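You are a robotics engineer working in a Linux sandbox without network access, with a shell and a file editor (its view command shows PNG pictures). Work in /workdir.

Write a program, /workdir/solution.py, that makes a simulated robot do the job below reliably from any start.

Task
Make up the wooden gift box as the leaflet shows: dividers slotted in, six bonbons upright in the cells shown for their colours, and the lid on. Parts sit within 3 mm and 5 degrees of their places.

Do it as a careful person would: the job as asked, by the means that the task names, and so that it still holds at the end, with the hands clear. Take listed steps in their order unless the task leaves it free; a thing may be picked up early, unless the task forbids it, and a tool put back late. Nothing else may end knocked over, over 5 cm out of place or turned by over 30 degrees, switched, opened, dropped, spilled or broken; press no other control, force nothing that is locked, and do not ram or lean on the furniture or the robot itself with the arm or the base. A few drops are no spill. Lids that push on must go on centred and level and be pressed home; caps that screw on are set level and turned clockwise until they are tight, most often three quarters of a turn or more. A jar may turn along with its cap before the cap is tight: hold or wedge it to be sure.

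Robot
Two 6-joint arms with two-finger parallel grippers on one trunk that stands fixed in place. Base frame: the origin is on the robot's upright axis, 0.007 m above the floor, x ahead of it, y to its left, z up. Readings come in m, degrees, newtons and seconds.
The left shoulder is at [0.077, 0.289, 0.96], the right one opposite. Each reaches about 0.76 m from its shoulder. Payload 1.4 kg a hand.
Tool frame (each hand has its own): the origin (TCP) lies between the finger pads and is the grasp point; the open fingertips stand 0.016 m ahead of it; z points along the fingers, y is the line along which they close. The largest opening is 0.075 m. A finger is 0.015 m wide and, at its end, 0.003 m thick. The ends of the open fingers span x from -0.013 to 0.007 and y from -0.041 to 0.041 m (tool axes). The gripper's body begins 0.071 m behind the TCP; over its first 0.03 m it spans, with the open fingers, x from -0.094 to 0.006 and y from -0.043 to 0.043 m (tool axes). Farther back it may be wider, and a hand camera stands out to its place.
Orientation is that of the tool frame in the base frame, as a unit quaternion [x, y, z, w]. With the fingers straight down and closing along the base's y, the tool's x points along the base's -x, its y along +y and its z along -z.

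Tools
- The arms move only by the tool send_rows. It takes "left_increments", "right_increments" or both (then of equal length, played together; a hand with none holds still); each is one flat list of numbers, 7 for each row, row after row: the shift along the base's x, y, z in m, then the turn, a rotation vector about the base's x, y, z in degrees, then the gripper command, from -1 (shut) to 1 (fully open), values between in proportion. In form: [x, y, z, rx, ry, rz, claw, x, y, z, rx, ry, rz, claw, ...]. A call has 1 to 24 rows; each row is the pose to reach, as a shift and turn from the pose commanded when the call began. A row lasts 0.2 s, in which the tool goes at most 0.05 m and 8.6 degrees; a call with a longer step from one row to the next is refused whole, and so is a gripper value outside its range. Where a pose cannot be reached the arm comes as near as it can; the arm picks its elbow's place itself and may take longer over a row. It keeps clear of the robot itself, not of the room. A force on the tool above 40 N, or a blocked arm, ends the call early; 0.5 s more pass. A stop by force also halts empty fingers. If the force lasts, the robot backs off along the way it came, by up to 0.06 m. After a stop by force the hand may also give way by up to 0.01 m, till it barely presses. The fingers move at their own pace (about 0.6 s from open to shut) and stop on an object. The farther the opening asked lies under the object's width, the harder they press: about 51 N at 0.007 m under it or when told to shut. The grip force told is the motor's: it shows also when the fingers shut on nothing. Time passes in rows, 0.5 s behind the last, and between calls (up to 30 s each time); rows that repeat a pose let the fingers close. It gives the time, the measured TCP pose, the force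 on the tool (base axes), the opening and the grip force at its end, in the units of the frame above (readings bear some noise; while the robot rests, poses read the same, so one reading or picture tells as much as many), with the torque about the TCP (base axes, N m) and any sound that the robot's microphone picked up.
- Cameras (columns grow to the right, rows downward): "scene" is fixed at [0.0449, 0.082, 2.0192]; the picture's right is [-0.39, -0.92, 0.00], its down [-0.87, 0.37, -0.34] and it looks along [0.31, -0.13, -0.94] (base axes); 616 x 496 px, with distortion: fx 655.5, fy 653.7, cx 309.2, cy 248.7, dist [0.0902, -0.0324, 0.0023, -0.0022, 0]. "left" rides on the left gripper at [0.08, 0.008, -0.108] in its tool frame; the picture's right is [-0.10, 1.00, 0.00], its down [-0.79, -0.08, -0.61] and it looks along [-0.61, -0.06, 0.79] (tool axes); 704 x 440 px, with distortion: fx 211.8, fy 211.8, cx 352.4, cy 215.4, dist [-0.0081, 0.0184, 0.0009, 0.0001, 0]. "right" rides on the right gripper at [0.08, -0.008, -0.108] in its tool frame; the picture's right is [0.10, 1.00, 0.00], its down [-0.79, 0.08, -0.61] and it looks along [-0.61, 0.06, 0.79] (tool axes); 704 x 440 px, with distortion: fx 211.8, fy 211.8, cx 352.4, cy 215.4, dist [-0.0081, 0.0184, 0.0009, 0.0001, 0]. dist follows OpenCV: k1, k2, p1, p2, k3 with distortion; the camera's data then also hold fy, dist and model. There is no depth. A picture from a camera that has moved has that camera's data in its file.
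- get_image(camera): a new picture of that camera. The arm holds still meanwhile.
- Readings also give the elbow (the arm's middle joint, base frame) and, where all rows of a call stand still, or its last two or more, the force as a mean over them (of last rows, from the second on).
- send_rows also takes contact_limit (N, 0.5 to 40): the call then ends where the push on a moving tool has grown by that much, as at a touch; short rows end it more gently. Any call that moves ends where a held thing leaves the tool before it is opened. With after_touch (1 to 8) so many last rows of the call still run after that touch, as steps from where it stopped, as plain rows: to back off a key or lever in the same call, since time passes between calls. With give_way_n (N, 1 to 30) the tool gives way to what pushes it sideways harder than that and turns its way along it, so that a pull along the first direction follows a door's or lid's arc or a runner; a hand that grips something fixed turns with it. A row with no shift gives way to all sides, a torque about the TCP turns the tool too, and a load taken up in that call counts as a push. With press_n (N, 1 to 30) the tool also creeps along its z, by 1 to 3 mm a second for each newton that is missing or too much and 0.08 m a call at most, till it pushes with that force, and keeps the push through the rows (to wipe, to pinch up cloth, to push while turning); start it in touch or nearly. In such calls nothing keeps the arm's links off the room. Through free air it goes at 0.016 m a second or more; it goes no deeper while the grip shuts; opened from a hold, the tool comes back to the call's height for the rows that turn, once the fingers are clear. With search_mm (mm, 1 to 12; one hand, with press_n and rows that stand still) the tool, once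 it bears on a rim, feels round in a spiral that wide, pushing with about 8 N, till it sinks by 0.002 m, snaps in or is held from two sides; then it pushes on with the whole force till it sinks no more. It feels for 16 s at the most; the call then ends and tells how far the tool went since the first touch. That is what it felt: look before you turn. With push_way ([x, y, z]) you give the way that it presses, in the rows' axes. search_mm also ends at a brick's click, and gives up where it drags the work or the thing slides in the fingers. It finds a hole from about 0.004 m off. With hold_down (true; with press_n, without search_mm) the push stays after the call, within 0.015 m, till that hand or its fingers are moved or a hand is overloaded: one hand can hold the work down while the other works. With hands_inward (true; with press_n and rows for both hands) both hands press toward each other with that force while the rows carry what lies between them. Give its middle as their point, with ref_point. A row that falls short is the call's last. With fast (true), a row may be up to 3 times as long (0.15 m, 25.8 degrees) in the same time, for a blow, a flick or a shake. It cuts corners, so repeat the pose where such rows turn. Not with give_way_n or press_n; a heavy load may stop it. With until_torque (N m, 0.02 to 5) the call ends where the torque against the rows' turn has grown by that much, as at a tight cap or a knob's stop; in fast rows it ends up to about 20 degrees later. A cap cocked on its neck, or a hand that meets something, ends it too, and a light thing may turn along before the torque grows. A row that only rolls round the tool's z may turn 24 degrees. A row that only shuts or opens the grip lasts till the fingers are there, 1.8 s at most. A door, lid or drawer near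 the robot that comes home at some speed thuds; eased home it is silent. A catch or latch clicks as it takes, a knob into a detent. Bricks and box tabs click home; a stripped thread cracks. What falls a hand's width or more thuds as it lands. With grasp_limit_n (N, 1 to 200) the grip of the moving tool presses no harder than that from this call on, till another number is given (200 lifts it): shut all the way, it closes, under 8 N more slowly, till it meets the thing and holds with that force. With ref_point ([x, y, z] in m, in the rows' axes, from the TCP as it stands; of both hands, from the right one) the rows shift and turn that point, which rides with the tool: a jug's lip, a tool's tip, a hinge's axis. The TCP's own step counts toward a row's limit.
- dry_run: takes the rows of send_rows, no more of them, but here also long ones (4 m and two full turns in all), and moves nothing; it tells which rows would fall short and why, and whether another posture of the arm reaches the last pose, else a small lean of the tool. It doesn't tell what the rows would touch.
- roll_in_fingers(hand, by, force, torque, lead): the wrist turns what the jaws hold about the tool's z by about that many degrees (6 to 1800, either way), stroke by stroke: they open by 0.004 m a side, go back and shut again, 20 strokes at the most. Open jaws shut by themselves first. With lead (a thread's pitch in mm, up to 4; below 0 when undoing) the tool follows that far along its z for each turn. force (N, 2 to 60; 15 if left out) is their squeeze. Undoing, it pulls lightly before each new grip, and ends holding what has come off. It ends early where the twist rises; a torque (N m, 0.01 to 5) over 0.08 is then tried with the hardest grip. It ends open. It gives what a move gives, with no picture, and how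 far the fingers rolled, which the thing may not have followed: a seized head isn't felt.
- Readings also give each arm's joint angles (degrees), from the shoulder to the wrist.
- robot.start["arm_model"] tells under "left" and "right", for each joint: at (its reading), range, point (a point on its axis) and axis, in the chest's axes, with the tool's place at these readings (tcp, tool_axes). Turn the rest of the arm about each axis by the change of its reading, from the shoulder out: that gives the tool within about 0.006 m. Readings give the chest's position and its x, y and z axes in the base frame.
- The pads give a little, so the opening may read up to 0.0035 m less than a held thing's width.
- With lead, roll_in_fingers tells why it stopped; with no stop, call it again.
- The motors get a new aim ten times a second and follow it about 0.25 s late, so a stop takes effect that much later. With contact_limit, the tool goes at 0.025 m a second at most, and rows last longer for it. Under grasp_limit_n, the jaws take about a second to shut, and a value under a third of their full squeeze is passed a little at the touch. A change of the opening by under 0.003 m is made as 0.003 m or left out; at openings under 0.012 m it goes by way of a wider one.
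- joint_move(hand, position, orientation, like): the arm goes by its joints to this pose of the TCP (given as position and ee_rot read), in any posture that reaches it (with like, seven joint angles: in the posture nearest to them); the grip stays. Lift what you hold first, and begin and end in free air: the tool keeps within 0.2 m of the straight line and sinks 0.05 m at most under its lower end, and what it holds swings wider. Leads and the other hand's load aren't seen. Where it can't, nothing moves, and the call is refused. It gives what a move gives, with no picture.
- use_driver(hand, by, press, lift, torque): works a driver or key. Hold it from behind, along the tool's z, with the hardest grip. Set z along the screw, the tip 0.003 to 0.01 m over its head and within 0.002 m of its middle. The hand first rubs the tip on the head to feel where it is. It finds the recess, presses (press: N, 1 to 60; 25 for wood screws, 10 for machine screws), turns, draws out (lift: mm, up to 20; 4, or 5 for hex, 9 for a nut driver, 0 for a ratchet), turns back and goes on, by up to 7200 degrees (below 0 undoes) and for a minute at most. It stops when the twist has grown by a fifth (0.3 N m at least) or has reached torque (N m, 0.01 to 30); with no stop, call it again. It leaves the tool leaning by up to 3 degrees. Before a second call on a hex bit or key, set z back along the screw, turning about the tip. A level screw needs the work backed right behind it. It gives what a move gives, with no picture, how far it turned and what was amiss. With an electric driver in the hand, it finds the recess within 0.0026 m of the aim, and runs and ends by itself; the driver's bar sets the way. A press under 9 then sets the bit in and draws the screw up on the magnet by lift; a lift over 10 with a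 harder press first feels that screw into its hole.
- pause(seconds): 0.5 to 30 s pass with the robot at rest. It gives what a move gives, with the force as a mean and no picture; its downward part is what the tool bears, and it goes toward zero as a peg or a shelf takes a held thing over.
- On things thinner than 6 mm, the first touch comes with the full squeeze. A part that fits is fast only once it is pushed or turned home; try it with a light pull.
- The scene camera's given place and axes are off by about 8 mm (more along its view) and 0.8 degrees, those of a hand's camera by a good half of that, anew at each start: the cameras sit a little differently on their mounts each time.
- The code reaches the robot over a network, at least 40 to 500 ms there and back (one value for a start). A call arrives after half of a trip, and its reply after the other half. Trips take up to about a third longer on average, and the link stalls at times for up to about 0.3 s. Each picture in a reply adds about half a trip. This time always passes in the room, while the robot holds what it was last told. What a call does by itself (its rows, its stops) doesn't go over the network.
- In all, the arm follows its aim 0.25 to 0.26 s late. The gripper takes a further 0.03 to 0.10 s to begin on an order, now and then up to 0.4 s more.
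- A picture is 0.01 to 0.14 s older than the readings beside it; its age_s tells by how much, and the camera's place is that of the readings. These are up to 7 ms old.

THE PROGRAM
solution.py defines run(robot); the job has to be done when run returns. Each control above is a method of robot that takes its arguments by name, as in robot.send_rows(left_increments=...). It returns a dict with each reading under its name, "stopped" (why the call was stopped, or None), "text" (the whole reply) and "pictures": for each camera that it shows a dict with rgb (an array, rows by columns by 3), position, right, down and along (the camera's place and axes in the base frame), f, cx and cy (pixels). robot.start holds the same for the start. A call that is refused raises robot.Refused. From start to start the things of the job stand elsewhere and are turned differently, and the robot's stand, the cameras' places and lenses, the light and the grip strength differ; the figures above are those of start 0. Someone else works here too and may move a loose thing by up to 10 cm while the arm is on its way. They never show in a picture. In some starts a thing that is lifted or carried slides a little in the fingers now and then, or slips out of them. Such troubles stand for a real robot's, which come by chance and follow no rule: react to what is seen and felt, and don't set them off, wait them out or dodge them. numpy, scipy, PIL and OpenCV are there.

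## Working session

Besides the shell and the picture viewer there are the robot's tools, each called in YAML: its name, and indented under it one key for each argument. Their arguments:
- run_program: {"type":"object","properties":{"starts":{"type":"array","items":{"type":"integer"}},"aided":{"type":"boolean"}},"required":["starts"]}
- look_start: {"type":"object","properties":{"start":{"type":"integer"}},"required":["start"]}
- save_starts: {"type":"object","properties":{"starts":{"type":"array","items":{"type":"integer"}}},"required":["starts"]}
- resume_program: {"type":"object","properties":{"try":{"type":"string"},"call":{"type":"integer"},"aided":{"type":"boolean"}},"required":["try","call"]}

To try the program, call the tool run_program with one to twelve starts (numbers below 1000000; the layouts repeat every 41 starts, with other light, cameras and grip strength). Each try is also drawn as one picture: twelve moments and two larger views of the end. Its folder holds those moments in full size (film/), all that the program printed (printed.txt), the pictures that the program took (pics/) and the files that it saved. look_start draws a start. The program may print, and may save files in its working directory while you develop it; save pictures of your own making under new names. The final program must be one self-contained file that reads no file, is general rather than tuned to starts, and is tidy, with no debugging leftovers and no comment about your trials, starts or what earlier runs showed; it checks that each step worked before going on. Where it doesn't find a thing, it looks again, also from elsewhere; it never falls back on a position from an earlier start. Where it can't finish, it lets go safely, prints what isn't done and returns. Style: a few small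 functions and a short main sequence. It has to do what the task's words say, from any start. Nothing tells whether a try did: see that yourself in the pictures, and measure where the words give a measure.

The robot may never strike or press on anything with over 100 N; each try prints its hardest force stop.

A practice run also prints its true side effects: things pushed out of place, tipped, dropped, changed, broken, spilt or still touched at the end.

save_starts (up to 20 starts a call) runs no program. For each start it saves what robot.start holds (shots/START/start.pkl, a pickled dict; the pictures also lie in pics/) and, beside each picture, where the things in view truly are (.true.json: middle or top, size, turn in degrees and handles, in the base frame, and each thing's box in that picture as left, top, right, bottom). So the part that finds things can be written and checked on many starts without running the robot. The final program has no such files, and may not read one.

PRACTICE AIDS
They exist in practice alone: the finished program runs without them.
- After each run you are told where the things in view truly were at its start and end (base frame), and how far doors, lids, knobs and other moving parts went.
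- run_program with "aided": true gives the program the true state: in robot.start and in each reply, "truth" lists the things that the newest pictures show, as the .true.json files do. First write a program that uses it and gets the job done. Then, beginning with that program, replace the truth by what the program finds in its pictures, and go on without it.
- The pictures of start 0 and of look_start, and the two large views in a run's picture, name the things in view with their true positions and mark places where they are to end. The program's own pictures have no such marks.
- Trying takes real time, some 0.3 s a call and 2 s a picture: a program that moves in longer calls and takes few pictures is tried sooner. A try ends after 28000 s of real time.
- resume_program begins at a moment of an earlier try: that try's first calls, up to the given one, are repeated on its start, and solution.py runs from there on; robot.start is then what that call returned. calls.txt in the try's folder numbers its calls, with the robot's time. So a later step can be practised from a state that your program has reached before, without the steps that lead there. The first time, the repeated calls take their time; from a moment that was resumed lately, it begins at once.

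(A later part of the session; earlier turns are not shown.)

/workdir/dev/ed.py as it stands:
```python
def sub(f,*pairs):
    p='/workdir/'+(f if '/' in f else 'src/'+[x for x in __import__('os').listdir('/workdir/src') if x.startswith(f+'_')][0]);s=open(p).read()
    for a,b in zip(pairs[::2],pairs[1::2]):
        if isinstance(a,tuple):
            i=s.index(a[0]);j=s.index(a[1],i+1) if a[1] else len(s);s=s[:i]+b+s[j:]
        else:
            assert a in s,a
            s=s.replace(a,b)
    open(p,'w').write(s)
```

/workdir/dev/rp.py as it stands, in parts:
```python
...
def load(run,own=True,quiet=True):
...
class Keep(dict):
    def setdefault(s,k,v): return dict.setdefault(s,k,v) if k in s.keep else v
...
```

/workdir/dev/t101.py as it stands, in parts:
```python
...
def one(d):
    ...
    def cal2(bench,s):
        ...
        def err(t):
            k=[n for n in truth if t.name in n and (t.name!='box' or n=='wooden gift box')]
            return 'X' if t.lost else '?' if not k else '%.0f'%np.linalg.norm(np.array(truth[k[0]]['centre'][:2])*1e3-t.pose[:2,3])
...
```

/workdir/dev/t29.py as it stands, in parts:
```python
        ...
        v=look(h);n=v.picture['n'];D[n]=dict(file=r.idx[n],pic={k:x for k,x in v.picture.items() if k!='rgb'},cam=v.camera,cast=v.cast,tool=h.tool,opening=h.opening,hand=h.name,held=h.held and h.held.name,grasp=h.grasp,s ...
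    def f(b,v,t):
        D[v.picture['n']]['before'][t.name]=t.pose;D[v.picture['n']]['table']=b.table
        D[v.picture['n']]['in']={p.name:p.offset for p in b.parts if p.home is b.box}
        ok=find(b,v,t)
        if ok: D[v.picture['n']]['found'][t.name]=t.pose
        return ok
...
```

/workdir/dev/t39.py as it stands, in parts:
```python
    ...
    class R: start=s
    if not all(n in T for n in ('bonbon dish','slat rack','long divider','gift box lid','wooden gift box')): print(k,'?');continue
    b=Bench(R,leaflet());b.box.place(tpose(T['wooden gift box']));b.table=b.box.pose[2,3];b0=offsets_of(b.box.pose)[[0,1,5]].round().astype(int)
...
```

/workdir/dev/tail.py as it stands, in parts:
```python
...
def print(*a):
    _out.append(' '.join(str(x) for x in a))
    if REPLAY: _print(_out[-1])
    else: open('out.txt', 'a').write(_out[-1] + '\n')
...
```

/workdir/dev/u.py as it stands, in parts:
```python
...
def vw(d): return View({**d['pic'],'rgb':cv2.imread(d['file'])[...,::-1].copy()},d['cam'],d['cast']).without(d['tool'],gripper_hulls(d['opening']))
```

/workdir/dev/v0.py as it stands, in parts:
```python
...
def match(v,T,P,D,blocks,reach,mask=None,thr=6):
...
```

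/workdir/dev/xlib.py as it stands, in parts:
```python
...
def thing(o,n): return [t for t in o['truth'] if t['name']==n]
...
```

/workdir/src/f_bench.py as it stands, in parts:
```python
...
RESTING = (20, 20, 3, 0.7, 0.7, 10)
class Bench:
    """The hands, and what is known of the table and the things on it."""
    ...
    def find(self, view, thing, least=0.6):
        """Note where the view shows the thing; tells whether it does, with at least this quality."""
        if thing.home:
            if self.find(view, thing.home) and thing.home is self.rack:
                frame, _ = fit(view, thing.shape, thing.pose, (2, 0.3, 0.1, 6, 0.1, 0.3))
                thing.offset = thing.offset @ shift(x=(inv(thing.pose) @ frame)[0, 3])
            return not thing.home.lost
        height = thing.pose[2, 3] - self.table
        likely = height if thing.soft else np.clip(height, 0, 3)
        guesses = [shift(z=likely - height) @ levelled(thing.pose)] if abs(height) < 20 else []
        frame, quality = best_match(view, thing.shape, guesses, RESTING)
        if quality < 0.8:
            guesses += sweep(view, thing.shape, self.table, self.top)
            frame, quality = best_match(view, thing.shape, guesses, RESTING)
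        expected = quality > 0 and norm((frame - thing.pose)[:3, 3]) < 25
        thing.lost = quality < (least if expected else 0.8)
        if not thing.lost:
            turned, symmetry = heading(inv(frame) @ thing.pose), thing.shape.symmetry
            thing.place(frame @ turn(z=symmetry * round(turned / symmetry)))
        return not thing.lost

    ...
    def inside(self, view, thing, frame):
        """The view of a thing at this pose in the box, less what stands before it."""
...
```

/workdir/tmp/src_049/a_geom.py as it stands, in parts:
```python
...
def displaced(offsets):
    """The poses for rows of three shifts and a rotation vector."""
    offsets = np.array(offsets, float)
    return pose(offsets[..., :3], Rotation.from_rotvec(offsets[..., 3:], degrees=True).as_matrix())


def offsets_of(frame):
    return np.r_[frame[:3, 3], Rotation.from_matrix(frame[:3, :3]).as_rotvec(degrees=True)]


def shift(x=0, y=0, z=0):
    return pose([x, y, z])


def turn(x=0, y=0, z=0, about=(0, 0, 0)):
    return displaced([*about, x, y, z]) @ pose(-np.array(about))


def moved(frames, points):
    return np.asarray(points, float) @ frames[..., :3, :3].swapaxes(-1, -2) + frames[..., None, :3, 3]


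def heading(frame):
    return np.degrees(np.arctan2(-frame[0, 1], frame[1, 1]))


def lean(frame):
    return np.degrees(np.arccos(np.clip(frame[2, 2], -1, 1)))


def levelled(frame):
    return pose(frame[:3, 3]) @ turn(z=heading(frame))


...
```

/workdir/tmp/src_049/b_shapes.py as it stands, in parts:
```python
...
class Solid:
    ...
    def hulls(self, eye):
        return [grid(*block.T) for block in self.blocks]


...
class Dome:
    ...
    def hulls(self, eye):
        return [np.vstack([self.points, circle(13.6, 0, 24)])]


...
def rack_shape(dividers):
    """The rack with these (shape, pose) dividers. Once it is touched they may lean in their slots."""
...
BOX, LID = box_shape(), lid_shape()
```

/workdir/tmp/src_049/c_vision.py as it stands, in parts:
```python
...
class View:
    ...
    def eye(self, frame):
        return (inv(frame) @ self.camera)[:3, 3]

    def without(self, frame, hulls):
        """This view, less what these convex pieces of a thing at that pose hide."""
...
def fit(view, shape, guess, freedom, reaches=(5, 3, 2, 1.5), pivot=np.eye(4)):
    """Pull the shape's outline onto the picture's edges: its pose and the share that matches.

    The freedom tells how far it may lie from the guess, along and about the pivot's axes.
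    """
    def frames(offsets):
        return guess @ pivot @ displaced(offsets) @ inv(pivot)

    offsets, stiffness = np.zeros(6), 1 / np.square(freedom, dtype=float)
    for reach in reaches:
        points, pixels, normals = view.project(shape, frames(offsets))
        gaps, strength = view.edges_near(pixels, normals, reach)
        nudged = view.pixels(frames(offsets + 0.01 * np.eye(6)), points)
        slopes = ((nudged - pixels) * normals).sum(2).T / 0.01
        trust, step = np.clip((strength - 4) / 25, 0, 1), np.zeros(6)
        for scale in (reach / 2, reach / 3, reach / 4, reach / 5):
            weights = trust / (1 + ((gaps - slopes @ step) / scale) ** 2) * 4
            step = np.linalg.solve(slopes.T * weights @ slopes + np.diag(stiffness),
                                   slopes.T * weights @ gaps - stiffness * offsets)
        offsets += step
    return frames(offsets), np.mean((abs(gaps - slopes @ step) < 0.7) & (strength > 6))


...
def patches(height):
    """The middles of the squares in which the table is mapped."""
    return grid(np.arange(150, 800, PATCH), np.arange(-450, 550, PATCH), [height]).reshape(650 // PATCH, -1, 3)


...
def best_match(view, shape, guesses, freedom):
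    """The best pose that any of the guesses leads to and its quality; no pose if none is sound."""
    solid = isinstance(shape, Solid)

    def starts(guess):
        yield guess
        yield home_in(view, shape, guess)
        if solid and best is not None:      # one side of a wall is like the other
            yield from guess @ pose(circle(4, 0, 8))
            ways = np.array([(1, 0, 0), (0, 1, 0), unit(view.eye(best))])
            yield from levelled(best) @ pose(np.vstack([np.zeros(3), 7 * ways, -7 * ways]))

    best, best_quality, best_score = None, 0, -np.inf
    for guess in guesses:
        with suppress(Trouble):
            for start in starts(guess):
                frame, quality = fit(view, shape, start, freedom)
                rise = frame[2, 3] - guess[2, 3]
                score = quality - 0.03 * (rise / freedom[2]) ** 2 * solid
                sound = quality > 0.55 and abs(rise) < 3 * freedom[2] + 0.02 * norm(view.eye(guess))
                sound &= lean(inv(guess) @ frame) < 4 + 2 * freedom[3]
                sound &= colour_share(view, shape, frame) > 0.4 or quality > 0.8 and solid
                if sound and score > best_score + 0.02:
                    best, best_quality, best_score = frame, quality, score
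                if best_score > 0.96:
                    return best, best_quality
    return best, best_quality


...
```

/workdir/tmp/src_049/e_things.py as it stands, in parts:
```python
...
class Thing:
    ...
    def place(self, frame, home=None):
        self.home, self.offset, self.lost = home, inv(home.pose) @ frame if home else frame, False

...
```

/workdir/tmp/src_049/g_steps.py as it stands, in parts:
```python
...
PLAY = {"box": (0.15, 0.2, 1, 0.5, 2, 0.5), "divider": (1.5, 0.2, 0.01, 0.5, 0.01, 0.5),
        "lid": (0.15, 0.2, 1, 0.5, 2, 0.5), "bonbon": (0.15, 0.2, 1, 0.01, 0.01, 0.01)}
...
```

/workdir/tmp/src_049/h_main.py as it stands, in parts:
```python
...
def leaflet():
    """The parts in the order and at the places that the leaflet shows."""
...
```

```bash
cd /workdir && cat dev/t82.py; echo ------; cat dev/t83.py; sed -i 's/def f(b,v,t):/def f(b,v,t,*a):/; s/ok=find(b,v,t)$/ok=find(b,v,t,*a)/' dev/t29.py; cd dev; (export OMP_NUM_THREADS=1 OPENBLAS_NUM_THREADS=1; ls ../runs | grep ^049 | grep -v 249 | timeout 560 xargs -P2 -n1 python3 t29.py); ls ../tmp/049*
```

```text
from u import *
Z={};J=[]
for f in sorted(glob.glob('/workdir/tmp/04*_start*.pkl')):
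    D=pickle.load(open(f,'rb'));zs={}
    for n,d in D.items():
        for k,F in d['found'].items():
            if k in('box','lid','rack'): zs.setdefault((k,d['hand']),[]).append((n,F[2,3]-d['table'],d['held'],norm((F-d['cam'])[:3,3])))
    for (k,h),L in zs.items():
        m=np.median([z for _,z,_,_ in L])
        for n,z,held,dist in L:
            Z.setdefault((k,(held or 'none').split()[-1],dist>220),[]).append((z,z-m))
            if abs(z-m)>4.5 and k=='box': J.append('%s#%d %s z%.0f m%.0f d%.0f'%(f[13:-4].replace('start',''),n,(held or '--')[:2],z,m,dist))
for k,v in sorted(Z.items()):
    v=np.array(v);print(k,len(v),np.percentile(v[:,0],[1,10,50,90,99]),np.percentile(v[:,1],[1,10,90,99]))
print(len(J),'; '.join(J[:40]))
------
from u import *
class R: start=pickle.load(open('/workdir/shots/0/start.pkl','rb'))
rng=np.random.default_rng(0);P={p.name:p for p in leaflet()};N=0;b=Bench(R,leaflet());b.top=np.ones(patches(0).shape[:2],np.uint8);t0=time.time()
for f in sorted(glob.glob('/workdir/tmp/04*_start*.pkl'))[int(sys.argv[1])::2]:
    D=pickle.load(open(f,'rb'))
    for n,d in D.items():
        if 'box' not in d['found'] or d['held']=='box': continue
        m=np.median([e['found']['box'][2,3] for e in D.values() if 'box' in e['found'] and e['hand']==d['hand']])
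        odd=abs(d['found']['box'][2,3]-m)>3 or abs(d['before']['box'][2,3]-m)>4
        if not(odd or d['held']=='lid' or n%9==0): continue
        v=vw(d);F=d['tool']@d['grasp'];b.table=d['table']
        if d['held']: v=v.without(F,P[d['held']].shape.hulls(v.eye(F)))
        for k in (0,1):
            b.box.place(d['before']['box']@displaced(k*rng.normal(size=6)*[3,3,1,0,0,1]));N+=1
            ok=b.find(v,b.box)
            if not ok or abs(b.box.pose[2,3]-m)>3: print(f[13:-4],n,k,d['held'],ok,'%.1f'%(b.box.pose[2,3]-m),'was %.1f'%(d['found']['box'][2,3]-m))
print(N,(time.time()-t0)/N)
../tmp/049_start247.pkl
../tmp/049_start248.pkl
../tmp/049_start250.pkl
../tmp/049_start251.pkl
../tmp/049_start252.pkl
../tmp/049_start253.pkl
../tmp/049_start254.pkl
../tmp/049_start255.pkl
../tmp/049_start256.pkl
```

```bash
cd /workdir/dev && cat > t103.py <<'E'
"""box fits while the lid is held: error against the truth"""
from u import *
class R: start=pickle.load(open('/workdir/shots/0/start.pkl','rb'))
if len(sys.argv)>1: exec(open(sys.argv[1]).read())
rng=np.random.default_rng(0);P={p.name:p for p in leaflet()};b=Bench(R,leaflet());b.top=np.ones(patches(0).shape[:2],np.uint8);t0=time.time();A=[];N=0
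for f in sorted(glob.glob('/workdir/tmp/0[34]*_start*.pkl')):
    D=pickle.load(open(f,'rb'));E=[]
    for n,d in D.items():
        if 'box' not in d['before'] or d['held']!='lid': continue
        T={t['name']:t for t in d['truth'] or []}
        if 'gift box lid' not in T or 'wooden gift box' not in T: continue
        rel=(np.array(T['gift box lid']['centre'])-T['wooden gift box']['centre'])*1e3-[0,0,20]
        v=vw(d);F=d['tool']@d['grasp'];b.table=d['table'];v=v.without(F,LID.hulls(0))
        for k in (0,1):
            b.box.place(d['before']['box']@displaced(k*rng.normal(size=6)*[2,2,1,0,0,1]));N+=1
            if not b.find(v,b.box): print(f[13:-4],n,k,'LOST');continue
            B=b.box.pose;yaw=T['wooden gift box']['yaw'];yaw+=180*round((heading(B)-yaw)/180)
            e=moved(inv(B)@F,[(0,0,14)])[0]-[0,0,40]-turn(z=-yaw)[:3,:3]@rel
            E.append([n,*e,*offsets_of(inv(levelled(B))@B)[3:5]])
    if not E: continue
    E=np.array(E);e=E[:,1:]-np.median(E[:,1:],0)*[1,1,1,0,0];A+=list(e)
    bad=(norm(e[:,:3],axis=1)>2.2)|(norm(e[:,3:],axis=1)>2.5)
    if bad.any(): print(f[13:-4],np.median(E[:,1:],0),' '.join('#%d%s'%(n,x) for n,x in list(zip(E[bad,0],e[bad]))[:4]))
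A=np.array(A);print(N,'%.2fs'%((time.time()-t0)/N));print(np.percentile(abs(A),[50,90,99],axis=0))
E
OMP_NUM_THREADS=1 timeout 560 python3 t103.py
```

```text
032_start125 406 1 LOST
034_start179 424 1 LOST
036_start174 [ 0.6 -0.3 -0.2  0.4 -0.1] #501[-0.  -2.8 -3.2 -3.6 -0.2] #501[-2.7 -5.1 -5.3 -1.7 -0.1]
040_start211 [-0.7  0.3 -0.5 -0.1  0.1] #398[ 1.7  1.   4.   0.6 -0.5]
045_start223 [ 0.3 -0.2 -0.5 -0.1 -0.2] #345[ 0.2  1.7 -3.5  3.3  0.1]
045_start242 [-0.5 -0.2 -0.9 -0.1  0.3] #424[694.9 -44.4 -51.3   1.6  -4.7] #424[694.9 -44.4 -51.3   1.6  -4.7]
049_start250 [-1.1  0.5 -0.3  0.3  0.4] #411[ 4.  -5.4 -7.6 -1.3 -0.1] #413[-1.2  2.5  2.4  1.8  0.7] #413[5.2 5.2 5.  0.  0.5] #415[-0.2 -1.7 -3.7 -2.6  0.7]
049_start252 342 1 LOST
049_start256 [-0.2 -0.3 -0.2 -0.7  0.2] #323[ 0.3 -0.5 -2.5 -2.8  0.2] #323[ 0.2 -0.4 -2.4 -2.8  0.2] #325[-0.7 -2.4 -3.4 -4.   0.2] #329[ 4.6  3.7  4.8 -1.2  0.5]
326 0.11s
[[0.2 0.1 0.2 0.2 0.2]
 [0.6 0.7 0.7 0.7 0.5]
 [4.6 5.2 5.3 3.3 1. ]]
```

```bash
cd /workdir/dev && cat > vA.py <<'E'
import inspect
S=''.join(open(f).read() for f in sorted(glob.glob('/workdir/src/c_*.py')))
M=os.environ.get('M','')
if 'A' in M:
    S=S.replace("    return frames(offsets), np.mean((abs(gaps - slopes @ step) < 0.7) & (strength > 6))","    rarity = ((normals @ normals.T) ** 8).sum(1) ** -%s\n    return frames(offsets), np.average((abs(gaps - slopes @ step) < 0.7) & (strength > 6), weights=rarity)"%os.environ.get('PW','1'))
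if 'B' in M:
    S=S.replace("score = quality - 0.03 * (rise / freedom[2]) ** 2 * solid","score = quality - (0.03 * (rise / freedom[2]) ** 2 + 0.01 * (lean(inv(guess) @ frame) / freedom[3]) ** 2) * solid")
exec(S)
E
export OMP_NUM_THREADS=1; (M=A timeout 560 python3 t103.py vA.py > ../tmp/A.txt &  M=B timeout 560 python3 t103.py vA.py > ../tmp/B.txt; wait); M=AB timeout 300 python3 t103.py vA.py > ../tmp/AB.txt; for m in A B AB; do echo == $m; cat ../tmp/$m.txt; done
```

```text
== A
032_start125 406 1 LOST
034_start179 424 1 LOST
036_start174 [ 0.6 -0.3 -0.2  0.4 -0.1] #501[-0.  -2.8 -3.2 -3.6 -0.2] #501[-2.7 -5.1 -5.3 -1.7 -0.1]
040_start211 [-0.7  0.3 -0.5 -0.1  0.1] #398[ 1.7  1.   4.   0.6 -0.5]
045_start223 [ 0.3 -0.2 -0.5 -0.1 -0.2] #345[ 0.2  1.7 -3.5  3.3  0.1]
045_start242 [-0.5 -0.2 -0.9 -0.1  0.3] #424[694.9 -44.4 -51.3   1.6  -4.7] #424[694.9 -44.4 -51.3   1.6  -4.7]
049_start250 [-1.1  0.5 -0.3  0.3  0.4] #411[ 4.  -5.4 -7.6 -1.3 -0.1] #413[-1.2  2.5  2.4  1.8  0.7] #413[5.2 5.2 5.  0.  0.5] #415[-0.2 -1.7 -3.7 -2.6  0.7]
049_start252 342 1 LOST
049_start256 [-0.2 -0.3 -0.2 -0.7  0.2] #323[ 0.3 -0.5 -2.5 -2.8  0.2] #323[ 0.2 -0.4 -2.4 -2.8  0.2] #325[-0.7 -2.4 -3.4 -4.   0.2] #329[ 4.6  3.7  4.8 -1.2  0.5]
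326 0.11s
[[0.2 0.1 0.2 0.2 0.2]
 [0.6 0.7 0.7 0.7 0.5]
 [4.6 5.2 5.3 3.3 1. ]]
== B
032_start125 406 1 LOST
034_start179 424 1 LOST
036_start174 [ 0.6 -0.3 -0.2  0.4 -0.1] #501[-0.  -2.8 -3.2 -3.6 -0.2] #501[-2.7 -5.1 -5.3 -1.7 -0.1]
040_start211 [-0.7  0.3 -0.5 -0.1  0.1] #398[ 1.7  1.   4.   0.6 -0.5]
045_start223 [ 0.3 -0.2 -0.5 -0.1 -0.2] #345[ 0.2  1.7 -3.5  3.3  0.1]
045_start242 [-0.5 -0.2 -0.9 -0.1  0.3] #424[694.9 -44.4 -51.3   1.6  -4.7] #424[694.9 -44.4 -51.3   1.6  -4.7]
049_start250 [-1.1  0.5 -0.3  0.3  0.4] #411[ 4.  -5.4 -7.6 -1.3 -0.1] #413[-1.2  2.5  2.4  1.8  0.7] #413[5.2 5.2 5.  0.  0.5] #415[-0.2 -1.7 -3.7 -2.6  0.7]
049_start252 342 1 LOST
049_start256 [-0.2 -0.3 -0.2 -0.7  0.2] #323[ 0.3 -0.5 -2.5 -2.8  0.2] #323[ 0.2 -0.4 -2.4 -2.8  0.2] #325[-0.7 -2.4 -3.4 -4.   0.2] #329[ 4.6  3.7  4.8 -1.2  0.5]
326 0.11s
[[0.2 0.1 0.2 0.2 0.2]
 [0.6 0.7 0.7 0.7 0.5]
 [4.6 5.2 5.3 3.3 1. ]]
== AB
032_start125 406 1 LOST
034_start179 424 1 LOST
036_start174 [ 0.6 -0.3 -0.2  0.4 -0.1] #501[-0.  -2.8 -3.2 -3.6 -0.2] #501[-2.7 -5.1 -5.3 -1.7 -0.1]
040_start211 [-0.7  0.3 -0.5 -0.1  0.1] #398[ 1.7  1.   4.   0.6 -0.5]
045_start223 [ 0.3 -0.2 -0.5 -0.1 -0.2] #345[ 0.2  1.7 -3.5  3.3  0.1]
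045_start242 [-0.5 -0.2 -0.9 -0.1  0.3] #424[694.9 -44.4 -51.3   1.6  -4.7] #424[694.9 -44.4 -51.3   1.6  -4.7]
049_start250 [-1.1  0.5 -0.3  0.3  0.4] #411[ 4.  -5.4 -7.6 -1.3 -0.1] #413[-1.2  2.5  2.4  1.8  0.7] #413[5.2 5.2 5.  0.  0.5] #415[-0.2 -1.7 -3.7 -2.6  0.7]
049_start252 342 1 LOST
049_start256 [-0.2 -0.3 -0.2 -0.7  0.2] #323[ 0.3 -0.5 -2.5 -2.8  0.2] #323[ 0.2 -0.4 -2.4 -2.8  0.2] #325[-0.7 -2.4 -3.4 -4.   0.2] #329[ 4.6  3.7  4.8 -1.2  0.5]
326 0.11s
[[0.2 0.1 0.2 0.2 0.2]
 [0.6 0.7 0.7 0.7 0.5]
 [4.6 5.2 5.3 3.3 1. ]]
```

```bash
cd /workdir/dev && sed -i 's/^exec(S)/import u; exec(S,u.__dict__)/' vA.py && python3 - <<'E'
from ed import sub
sub('dev/t103.py',"print(f[13:-4],np.median(E[:,1:],0),' '.join('#%d%s'%(n,x) for n,x in list(zip(E[bad,0],e[bad]))[:4]))","print(f[-7:-4],' '.join('#%d:%.0f/%.0f'%(n,norm(x[:3]),norm(x[3:])) for n,x in list(zip(E[bad,0],e[bad]))),end='; ')","print(f[13:-4],n,k,'LOST')","print(f[-7:-4],n,k,'LOST',end='; ')","print(np.percentile(abs(A),[50,90,99],axis=0))","print(*np.percentile(abs(A),[90,99],axis=0))")
E
export OMP_NUM_THREADS=1; (M=A timeout 560 python3 t103.py vA.py > ../tmp/A.txt &  M=B timeout 560 python3 t103.py vA.py > ../tmp/B.txt; wait); (M=AB timeout 300 python3 t103.py vA.py > ../tmp/AB.txt & M=AB PW=0.5 timeout 300 python3 t103.py vA.py > ../tmp/AB5.txt; wait); for m in A B AB AB5; do echo == $m; cat ../tmp/$m.txt; done
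```

```text
== A
125 406 1 LOST; 179 424 1 LOST; 223 363 1 LOST; 238 314 1 LOST; 326 0.12s
[0.5 0.5 0.6 0.5 0.5] [0.8 1.  1.  0.9 0.8]
== B
125 406 1 LOST; 179 424 1 LOST; 250 #413:9/1; 252 342 1 LOST; 326 0.15s
[0.5 0.5 0.6 0.5 0.5] [0.8 1.  1.  0.9 0.8]
== AB
125 406 1 LOST; 179 424 1 LOST; 223 363 1 LOST; 238 314 1 LOST; 326 0.13s
[0.5 0.5 0.6 0.5 0.5] [0.8 1.  1.  0.9 0.8]
== AB5
125 406 1 LOST; 179 424 1 LOST; 238 314 1 LOST; 326 0.15s
[0.5 0.5 0.6 0.5 0.5] [0.8 1.  1.  0.9 0.8]
```

```bash
cd /workdir/dev && cat > t104.py <<'E'
from u import *
import u
S=open('/workdir/src/c_vision.py').read()
S=S.replace("    return frames(offsets), np.mean((abs(gaps - slopes @ step) < 0.7) & (strength > 6))","    c = ((normals @ normals.T) ** 8).sum(1)\n    return frames(offsets), [np.average((abs(gaps - slopes @ step) < 0.7) & (strength > 6), weights=c**-p) for p in (0,.5,1)]")
exec(S,u.__dict__)
class R: start=pickle.load(open('/workdir/shots/0/start.pkl','rb'))
P={p.name:p for p in leaflet()};Q={};b=Bench(R,leaflet())
for f in sorted(glob.glob('/workdir/tmp/04*_start*.pkl')):
    D=pickle.load(open(f,'rb'));taken=set();last=None
    for n,d in D.items():
        if n%3: continue
        v=vw(d);F=d['tool']@d['grasp']
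        if d['held'] in P and 'box' in d['found']:
            t=P[d['held']];b.box.place(d['found']['box'])
            with suppress(Trouble): Q.setdefault('held '+(t.name if t.kind=='divider' else t.kind),[]).append(u.fit(b.inside(v,t,F),t.shape,F,PLAY[t.kind],pivot=d['spot'])[1])
        if d['held'] in P: v=v.without(F,P[d['held']].shape.hulls(v.eye(F)))
        for k,T in d['found'].items():
            with suppress(Trouble):
                if k=='box': Q.setdefault('box'+(' under lid' if d['held']=='lid' else ''),[]).append(u.fit(v,BOX,T,RESTING)[1])
                elif k=='rack': Q.setdefault(k,[]).append(max(u.fit(v,rack_shape([(p.shape,p.offset) for p in b.parts[i:3]]),T,RESTING)[1] for i in range(4)))
                elif k in P and 'divider' not in k and k not in d.get('in',{}): Q.setdefault(P[k].kind,[]).append(u.fit(v,P[k].shape,T,RESTING)[1])
np.set_printoptions(precision=2)
for k,q in Q.items(): print(k,len(q),*np.percentile(q,[1,10,50],axis=0).T)
E
OMP_NUM_THREADS=1 timeout 560 python3 t104.py
```

```text
box 1285 [0.9  0.94 0.99] [0.89 0.93 0.98] [0.85 0.92 0.98]
held long divider 116 [0.62 0.72 0.83] [0.61 0.73 0.85] [0.55 0.73 0.89]
held short divider 221 [0.6  0.69 0.84] [0.6  0.68 0.86] [0.6  0.67 0.9 ]
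rack 73 [0.83 0.89 0.95] [0.83 0.89 0.95] [0.83 0.89 0.95]
bonbon 182 [0.79 0.86 0.98] [0.79 0.86 0.98] [0.79 0.87 0.98]
held bonbon 357 [0.25 0.55 0.83] [0.23 0.52 0.83] [0.21 0.52 0.82]
held lid 41 [0.7  0.72 0.79] [0.77 0.79 0.82] [0.8  0.83 0.87]
box under lid 41 [0.78 0.85 0.91] [0.75 0.79 0.93] [0.65 0.83 0.94]
lid 32 [0.72 0.73 0.85] [0.76 0.8  0.86] [0.77 0.84 0.88]
```

```bash
cd /workdir/dev && cat > t105.py <<'E'
"""all sorts of finds again, from nudged guesses: where do they differ from the run's"""
from u import *
class R: start=pickle.load(open('/workdir/shots/0/start.pkl','rb'))
if len(sys.argv)>1: exec(open(sys.argv[1]).read())
rng=np.random.default_rng(0);P={p.name:p for p in leaflet()};N=0;b=Bench(R,leaflet());b.top=np.ones(patches(0).shape[:2],np.uint8);t0=time.time();P['box']=b.box
for f in sorted(glob.glob('/workdir/tmp/04[459]_start*.pkl')):
    D=pickle.load(open(f,'rb'))
    for n,d in D.items():
        for k in ('box','lid'):
            if k not in d['found'] or d['held']=='box' or d['held'] and d['held'] not in P: continue
            if not(k=='lid' or d['held']=='lid' or n%3==0): continue
            v=vw(d);F=d['tool']@d['grasp'];b.table=d['table'];t=P[k]
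            if d['held']: v=v.without(F,P[d['held']].shape.hulls(v.eye(F)))
            t.place(d['before'][k]@displaced(rng.normal(size=6)*[2,2,1,0,0,1]));N+=1
            ok=b.find(v,t);e=offsets_of(inv(d['found'][k])@t.pose)
            if not ok or norm(e)>1.5: print(f[-7:-4],n,k,(d['held'] or '')[:3],'%.0f'%norm(e) if ok else 'LOST',end='; ')
print(N,(time.time()-t0)/N)
E
export OMP_NUM_THREADS=1; (M=A PW=0.7 timeout 560 python3 t105.py vA.py > ../tmp/A.txt &  M=AB PW=0.5 timeout 560 python3 t105.py vA.py > ../tmp/B.txt; wait);  for m in A B; do echo == $m; cat ../tmp/$m.txt; done
```

```text
== A
216 162 box gre 7; 216 165 box gre 7; 216 171 box gre 7; 216 177 box gre 7; 221 33 box lon 14; 221 36 box lon 8; 221 376 box lid 10; 223 336 box lid 7; 223 345 box lid 7; 223 354 box lid 9; 233 389 box lid 8; 250 413 box lid 3; 250 415 box lid 5; 250 417 box lid 6; 256 323 box lid 4; 256 325 box lid 6; 256 329 box lid 8; 256 332 box lid 5; 256 334 box lid 5; 1092 0.1504046504314129
== B
216 162 box gre 7; 216 165 box gre 7; 216 171 box gre 7; 216 177 box gre 7; 221 33 box lon 14; 221 36 box lon 8; 221 376 box lid 10; 223 336 box lid 7; 223 345 box lid 7; 223 354 box lid 9; 233 389 box lid 8; 250 413 box lid 3; 250 415 box lid 5; 250 417 box lid 6; 256 323 box lid 4; 256 325 box lid 6; 256 329 box lid 8; 256 332 box lid 5; 256 334 box lid 5; 1092 0.1598123617661305
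```

```bash
cd /workdir/dev && python3 - <<'E'
from ed import sub
sub('c',"    return frames(offsets), np.mean((abs(gaps - slopes @ step) < 0.7) & (strength > 6))",
"""    rarity = ((normals @ normals.T) ** 8).sum(1) ** -0.5     # lest long parallel edges decide alone
    return frames(offsets), np.average((abs(gaps - slopes @ step) < 0.7) & (strength > 6), weights=rarity)""",
"""                rise = frame[2, 3] - guess[2, 3]
                score = quality - 0.03 * (rise / freedom[2]) ** 2 * solid
""","""                rise, slope = frame[2, 3] - guess[2, 3], lean(inv(guess) @ frame)
                score = quality - solid * (0.03 * (rise / freedom[2]) ** 2 + 0.01 * (slope / freedom[3]) ** 2)
""","sound &= lean(inv(guess) @ frame) < 4 + 2 * freedom[3]","sound &= slope < 4 + 2 * freedom[3]")
sub('f',"""        likely = height if thing.soft else np.clip(height, 0, 3)
        guesses = [shift(z=likely - height) @ levelled(thing.pose)] if abs(height) < 20 else []
""","""        if abs(height) < 20:
            guesses = [shift(z=0 if thing.soft else np.clip(height, 0, 3) - height) @ levelled(thing.pose)]
        else:
            guesses = [thing.pose] if thing.shape is LID else []    # it may lie on the box
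""")
E
cd ..; sed -n '/PICK.*brown/,$p' runs/049_start254/out.txt | grep -v TEXT | cut -c1-170 | head -60
```

```text
 PICK #157 brown bonbon right at [483.5 -80.2 729.2] tilt 15 yaw -4 to yaw 1 roll 0
  #162 brown bonbon [ 5.2  0.4 20.3 -0.1  0.3  0.4] q 0.85 F [ 0 -1  1] z 8.1
  #165 brown bonbon [-1.1 -0.9  1.1  0.   0.1 -0. ] q 0.80 F [1 0 1] z 7.1
Trying again: the right hand was stopped: stopped in row 13 (right hand): the held thing left the tool; the commanded pose is now the measured one
 BACK #169
  #174 box [ -3.6 -13.1  56.5  16.1  14.8 -88.3] q 0.99 F [-2  2  0] z 1.2
  #176 box [ 18.5  -0.1  54.6   8.9  18.2 -44.1] q 0.99 F [2 0 0] z 1.2
  #179 box [ -27.4   -3.2   56.2   23.8    9.  -131.8] q 0.99 F [-2  2  0] z 1.5
 SEEK #179 br [384  83] None ['0.37', '0.74'] ('T', [413, 72, 754], 180)
  #181 box [ -0.6  -9.3  54.8  16.8  15.1 -89.6] q 0.99 F [0 0 0] z 1.5
  #183 box [ 21.4   1.1  56.1   9.2  18.5 -44.9] q 0.99 F [ 2 -1 -1] z 1.4
  #186 box [ -23.6   -1.7   57.    23.6    8.9 -132.9] q 0.98 F [ 0  0 -1] z 1.3
 SEEK #186 br [374 103] None ['0.33', '0.79'] ('T', [413, 72, 754], 180)
  #189 box [-17.7   7.6  55.    6.7  18.6 -30.3] q 1.00 F [0 0 0] z 1.4
  #191 box [-36.6 -10.9  58.   13.5  16.4 -73.7] q 0.99 F [-2  1  0] z 1.1
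  #196 box [-22.7  59.9  46.1  -7.   13.7  58.4] q 1.00 F [-1 -2  0] z 5.1
 SEEK #196 br [373  59] None ['0.39', '0.45'] ('T', [413, 72, 754], 180)
  #201 box [-21.4   3.4  60.2 -23.9   9.5 134.4] q 0.98 F [-1  2  0] z 1.7
  #203 box [ -32.4  -19.2   59.6   32.    -0.9 -177. ] q 1.00 F [-2  1  0] z 1.5
  #206 box [ 32.3 -26.4  59.    3.8  19.  -14.4] q 0.99 F [-1  0  0] z 1.2
 SEEK #206 br [419 103] None ['0.35', '0.62'] ('T', [413, 72, 754], 180)
  #208 box [-11.2 -30.5  56.3   3.2  19.2 -15.1] q 0.95 F [-1  1  0] z 0.9
  #213 box [-21.4  15.8  42.2  -7.2  14.1  59. ] q 0.99 F [1 3 0] z 5.8
  #217 box [-24.6 -52.6  58.5  10.6  17.4 -59.3] q 0.99 F [0 0 0] z 0.5
 SEEK #217 br [418  59] ('ti', [420, 67, -90], 'boxed') ['0.75', '0.68'] ('T', [413, 72, 754], 180)
 CARRY tipped bonbon [420  67 -90] [ 380 -115  -90]
 PICK #217 tipped bonbon right at [420.4  67.  731.9] tilt -10 yaw 90 to yaw -90 roll -8
  #223 tipped bonbon [ 2.9  2.2 34.1  0.  -0.9 -0.7] q 0.00 F [0 0 2] z 9.9
  #226 tipped bonbon [ 0.5 -0.1 15.4 -0.2 -0.2 -0.1] q 0.00 F [-1 -2  1] z 9.8
  #228 tipped bonbon [-0.5  0.5  1.4  0.   0.  -0.2] q 0.00 F [1 0 0] z 9.5
  #241 tipped bonbon [ 3.1  0.3 37.1  0.1 -0.2 -5. ] q 0.70 F [1 0 0] z 4.1
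 SEEK #244 br [ 378 -111] ('ti', [380, -112, 20], '') ['1.00', '0.76'] ('T', [374, -109, 749], 180)
 CARRY tipped bonbon [ 380 -112   20] [ 380 -125  -90]
 PICK #244 tipped bonbon right at [ 380.8 -112.3  728.5] tilt 0 yaw 111 to yaw -180 roll 0
Trying again: the tipped bonbon is not where it was
 BACK #248
 SEEK #252 br [ 378 -111] ('ti', [379, -114, -34], '') ['1.00', '0.74'] ('T', [374, -109, 749], 180)
 CARRY tipped bonbon [ 379 -114  -34] [ 380 -125  -90]
 PICK #252 tipped bonbon right at [ 379.8 -114.9  734.4] tilt 0 yaw 56 to yaw -180 roll 0
Trying again: the tipped bonbon is not where it was
 BACK #255
 SEEK #258 br [ 378 -108] ('ti', [380, -115, -60], '') ['1.00', '0.76'] ('T', [374, -109, 749], 180)
 PICK #258 tipped bonbon right at [ 380.7 -116.   727.2] tilt -38 yaw 120 to yaw -90 roll 0
Trying again: the tipped bonbon is not where it was
 BACK #262
 SEEK #266 br [ 380 -115] ('ti', [379, -114, -16], '') ['1.00', '0.73'] ('T', [374, -109, 749], 180)
 CARRY tipped bonbon [ 379 -114  -16] [ 380 -125  -90]
 PICK #266 tipped bonbon right at [ 379.9 -114.4  734.7] tilt 0 yaw 73 to yaw -180 roll 0
Trying again: the tipped bonbon is not where it was
 BACK #269
 SEEK #272 br [ 377 -108] ('ti', [378, -116, -85], '') ['1.00', '0.77'] ('T', [374, -109, 749], 180)
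 PICK #272 tipped bonbon right at [ 378.7 -116.4  732.2] tilt -38 yaw 95 to yaw -90 roll 0
Trying again: the tipped bonbon is not where it was
 BACK #276
 SEEK #280 br [ 378 -116] ('ti', [382, -112, 11], '') ['0.98', '0.72'] ('T', [374, -109, 749], 180)
 CARRY tipped bonbon [ 382 -112   11] [ 380 -125  -90]
 PICK #280 tipped bonbon right at [ 382.1 -112.2  726.1] tilt 0 yaw 102 to yaw -180 roll 0
  #284 tipped bonbon [ 3.  -0.8 14.3 -0.4 -0.1  2. ] q 0.73 F [ 0 -2  1] z 9.8
  #287 tipped bonbon [ 0.5  2.1  0.   0.1 -0.2  4.4] q 0.80 F [0 1 1] z 10.2
  #289 tipped bonbon [-0.9  0.9  0.5  0.1 -0.1  9.4] q 0.75 F [0 0 1] z 9.7
```

```bash
cd /workdir/dev && cat > t106.py <<'E'
import glob,pickle,re,numpy as np
np.set_printoptions(precision=1,suppress=True)
tot={}
for d in sorted(glob.glob('/workdir/runs/0[2-4]*')):
    if d[14:17] in('046','047','048'): continue
    try: st,log=pickle.load(open(d+'/log.pkl','rb'));out=open(d+'/out.txt').read().split('\n')
    except Exception: continue
    picks=[(int(m[1]),m[2],m[3],i) for i,l in enumerate(out) for m in [re.match(r' PICK #(\d+) (.*?) (left|right)',l)] if m]
    for p in picks: tot[p[1].split()[-1]]=tot.get(p[1].split()[-1],0)+1
    for n,(name,kw,o) in enumerate(log,1):
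        if name=='send_rows' and o['stopped'] and 'left the tool' in o['stopped']:
            pp=[p for p in picks if p[0]<n]
            if not pp: continue
            p=pp[-1];h=p[2]
            prev=[(k,x[2]) for k,x in enumerate(log[:n-1],1) if x[0]=='send_rows'][-3:]
            obs=[l for l in out[p[3]+1:] if re.match(r'  #(\d+)',l) and int(re.match(r'  #(\d+)',l)[1])<n][-1:]
            print(d[14:].replace('start',''),n,p[1][:7],o['stopped'][11:17],'/%d'%(len(kw[h+'_increments'])//7),['%.1f/%.1f'%(x[h+'_gripper_width']*1e3,x[h+'_grip_force']) for k,x in prev],re.sub(r' +',' ',re.search(r'\[.*?\]',obs[0])[0])[:18] if obs else '',obs[0][-7:] if obs else '')
print(tot)
E
timeout 300 python3 t106.py
```

```text
020_44 284 purple  row 18 /18 ['44.9/0.1', '27.5/3.0', '27.5/3.1'] [ 0.9 -0.7 1.4 -0.  z -0.7
020_44 330 purple  row 3  /3 ['29.8/0.0', '29.8/0.0', '29.8/0.0'] [-1.3 0.7 -1.7 0.5 ] z 7.4
020_54 249 purple  row 7  /17 ['44.2/0.0', '27.2/5.3', '27.2/5.5'] [ 0.1 -0.7 0.2 -0. ] z 3.7
020_77 232 orange  row 7  /7 ['44.3/0.1', '44.3/0.1', '27.1/7.1'] [-1.6 -0. 1.6 -0.  ] z 6.9
029_104 179 pink bo row 5  /14 ['28.9/0.9', '28.9/0.8', '28.9/1.4'] [-0.7 -0.1 -1.1 -0 ] z 5.1
040_208 143 green b row 21 /21 ['27.8/3.6', '27.8/3.4', '27.8/3.4'] [-1. 15. 50.7 -0.8 0 w27.8
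040_208 144 green b row 1  /10 ['27.8/3.4', '27.8/3.4', '0.0/0.0'] [-1. 15. 50.7 -0.8 0 w27.8
040_229 162 brown b row 14 /15 ['30.8/0.0', '27.7/4.4', '27.7/4.5'] [ 0.2 -0.8 0.8 -0. ] z 6.0
043_229 347 purple  row 21 /24 ['30.8/0.0', '27.5/3.4', '27.6/3.1'] [-1.2 0.3 1. -0.3  ] z 6.1
044_223 432 pink bo row 9  /15 ['31.1/0.0', '24.7/2.6', '24.7/2.2'] [-0. -0.4 1.4 -0.2 ] z 5.3
044_226 352 purple  row 5  /18 ['31.2/0.1', '28.4/2.4', '28.4/2.2'] [ 0. -0.5 0.4 -0.5 ] z 5.2
045_241 331 orange  row 9  /22 ['31.2/0.1', '27.7/2.6', '27.7/2.2'] [-2.3 -0.6 -1.4 0. ] z 8.6
045_241 461 white b row 16 /22 ['31.2/0.1', '27.7/3.9', '27.7/3.3'] [-0.3 0.4 1.3 0. 0 ] z 8.4
045_241 521 white b row 2  /3 ['44.5/0.1', '44.5/0.0', '44.5/0.1'] [-1.3 -0.4 -0.3 -0 ] z 3.3
049_247 342 white b row 12 /13 ['28.1/2.2', '28.1/2.2', '28.1/3.5'] [-0.2 -0.3 0.5 0.2 ] z 2.4
049_254 169 brown b row 13 /17 ['31.2/0.2', '28.0/3.5', '28.0/3.3'] [-1.1 -0.9 1.1 0.  ] z 7.1
{'box': 41, 'divider': 289, 'bonbon': 646, 'lid': 73}
```

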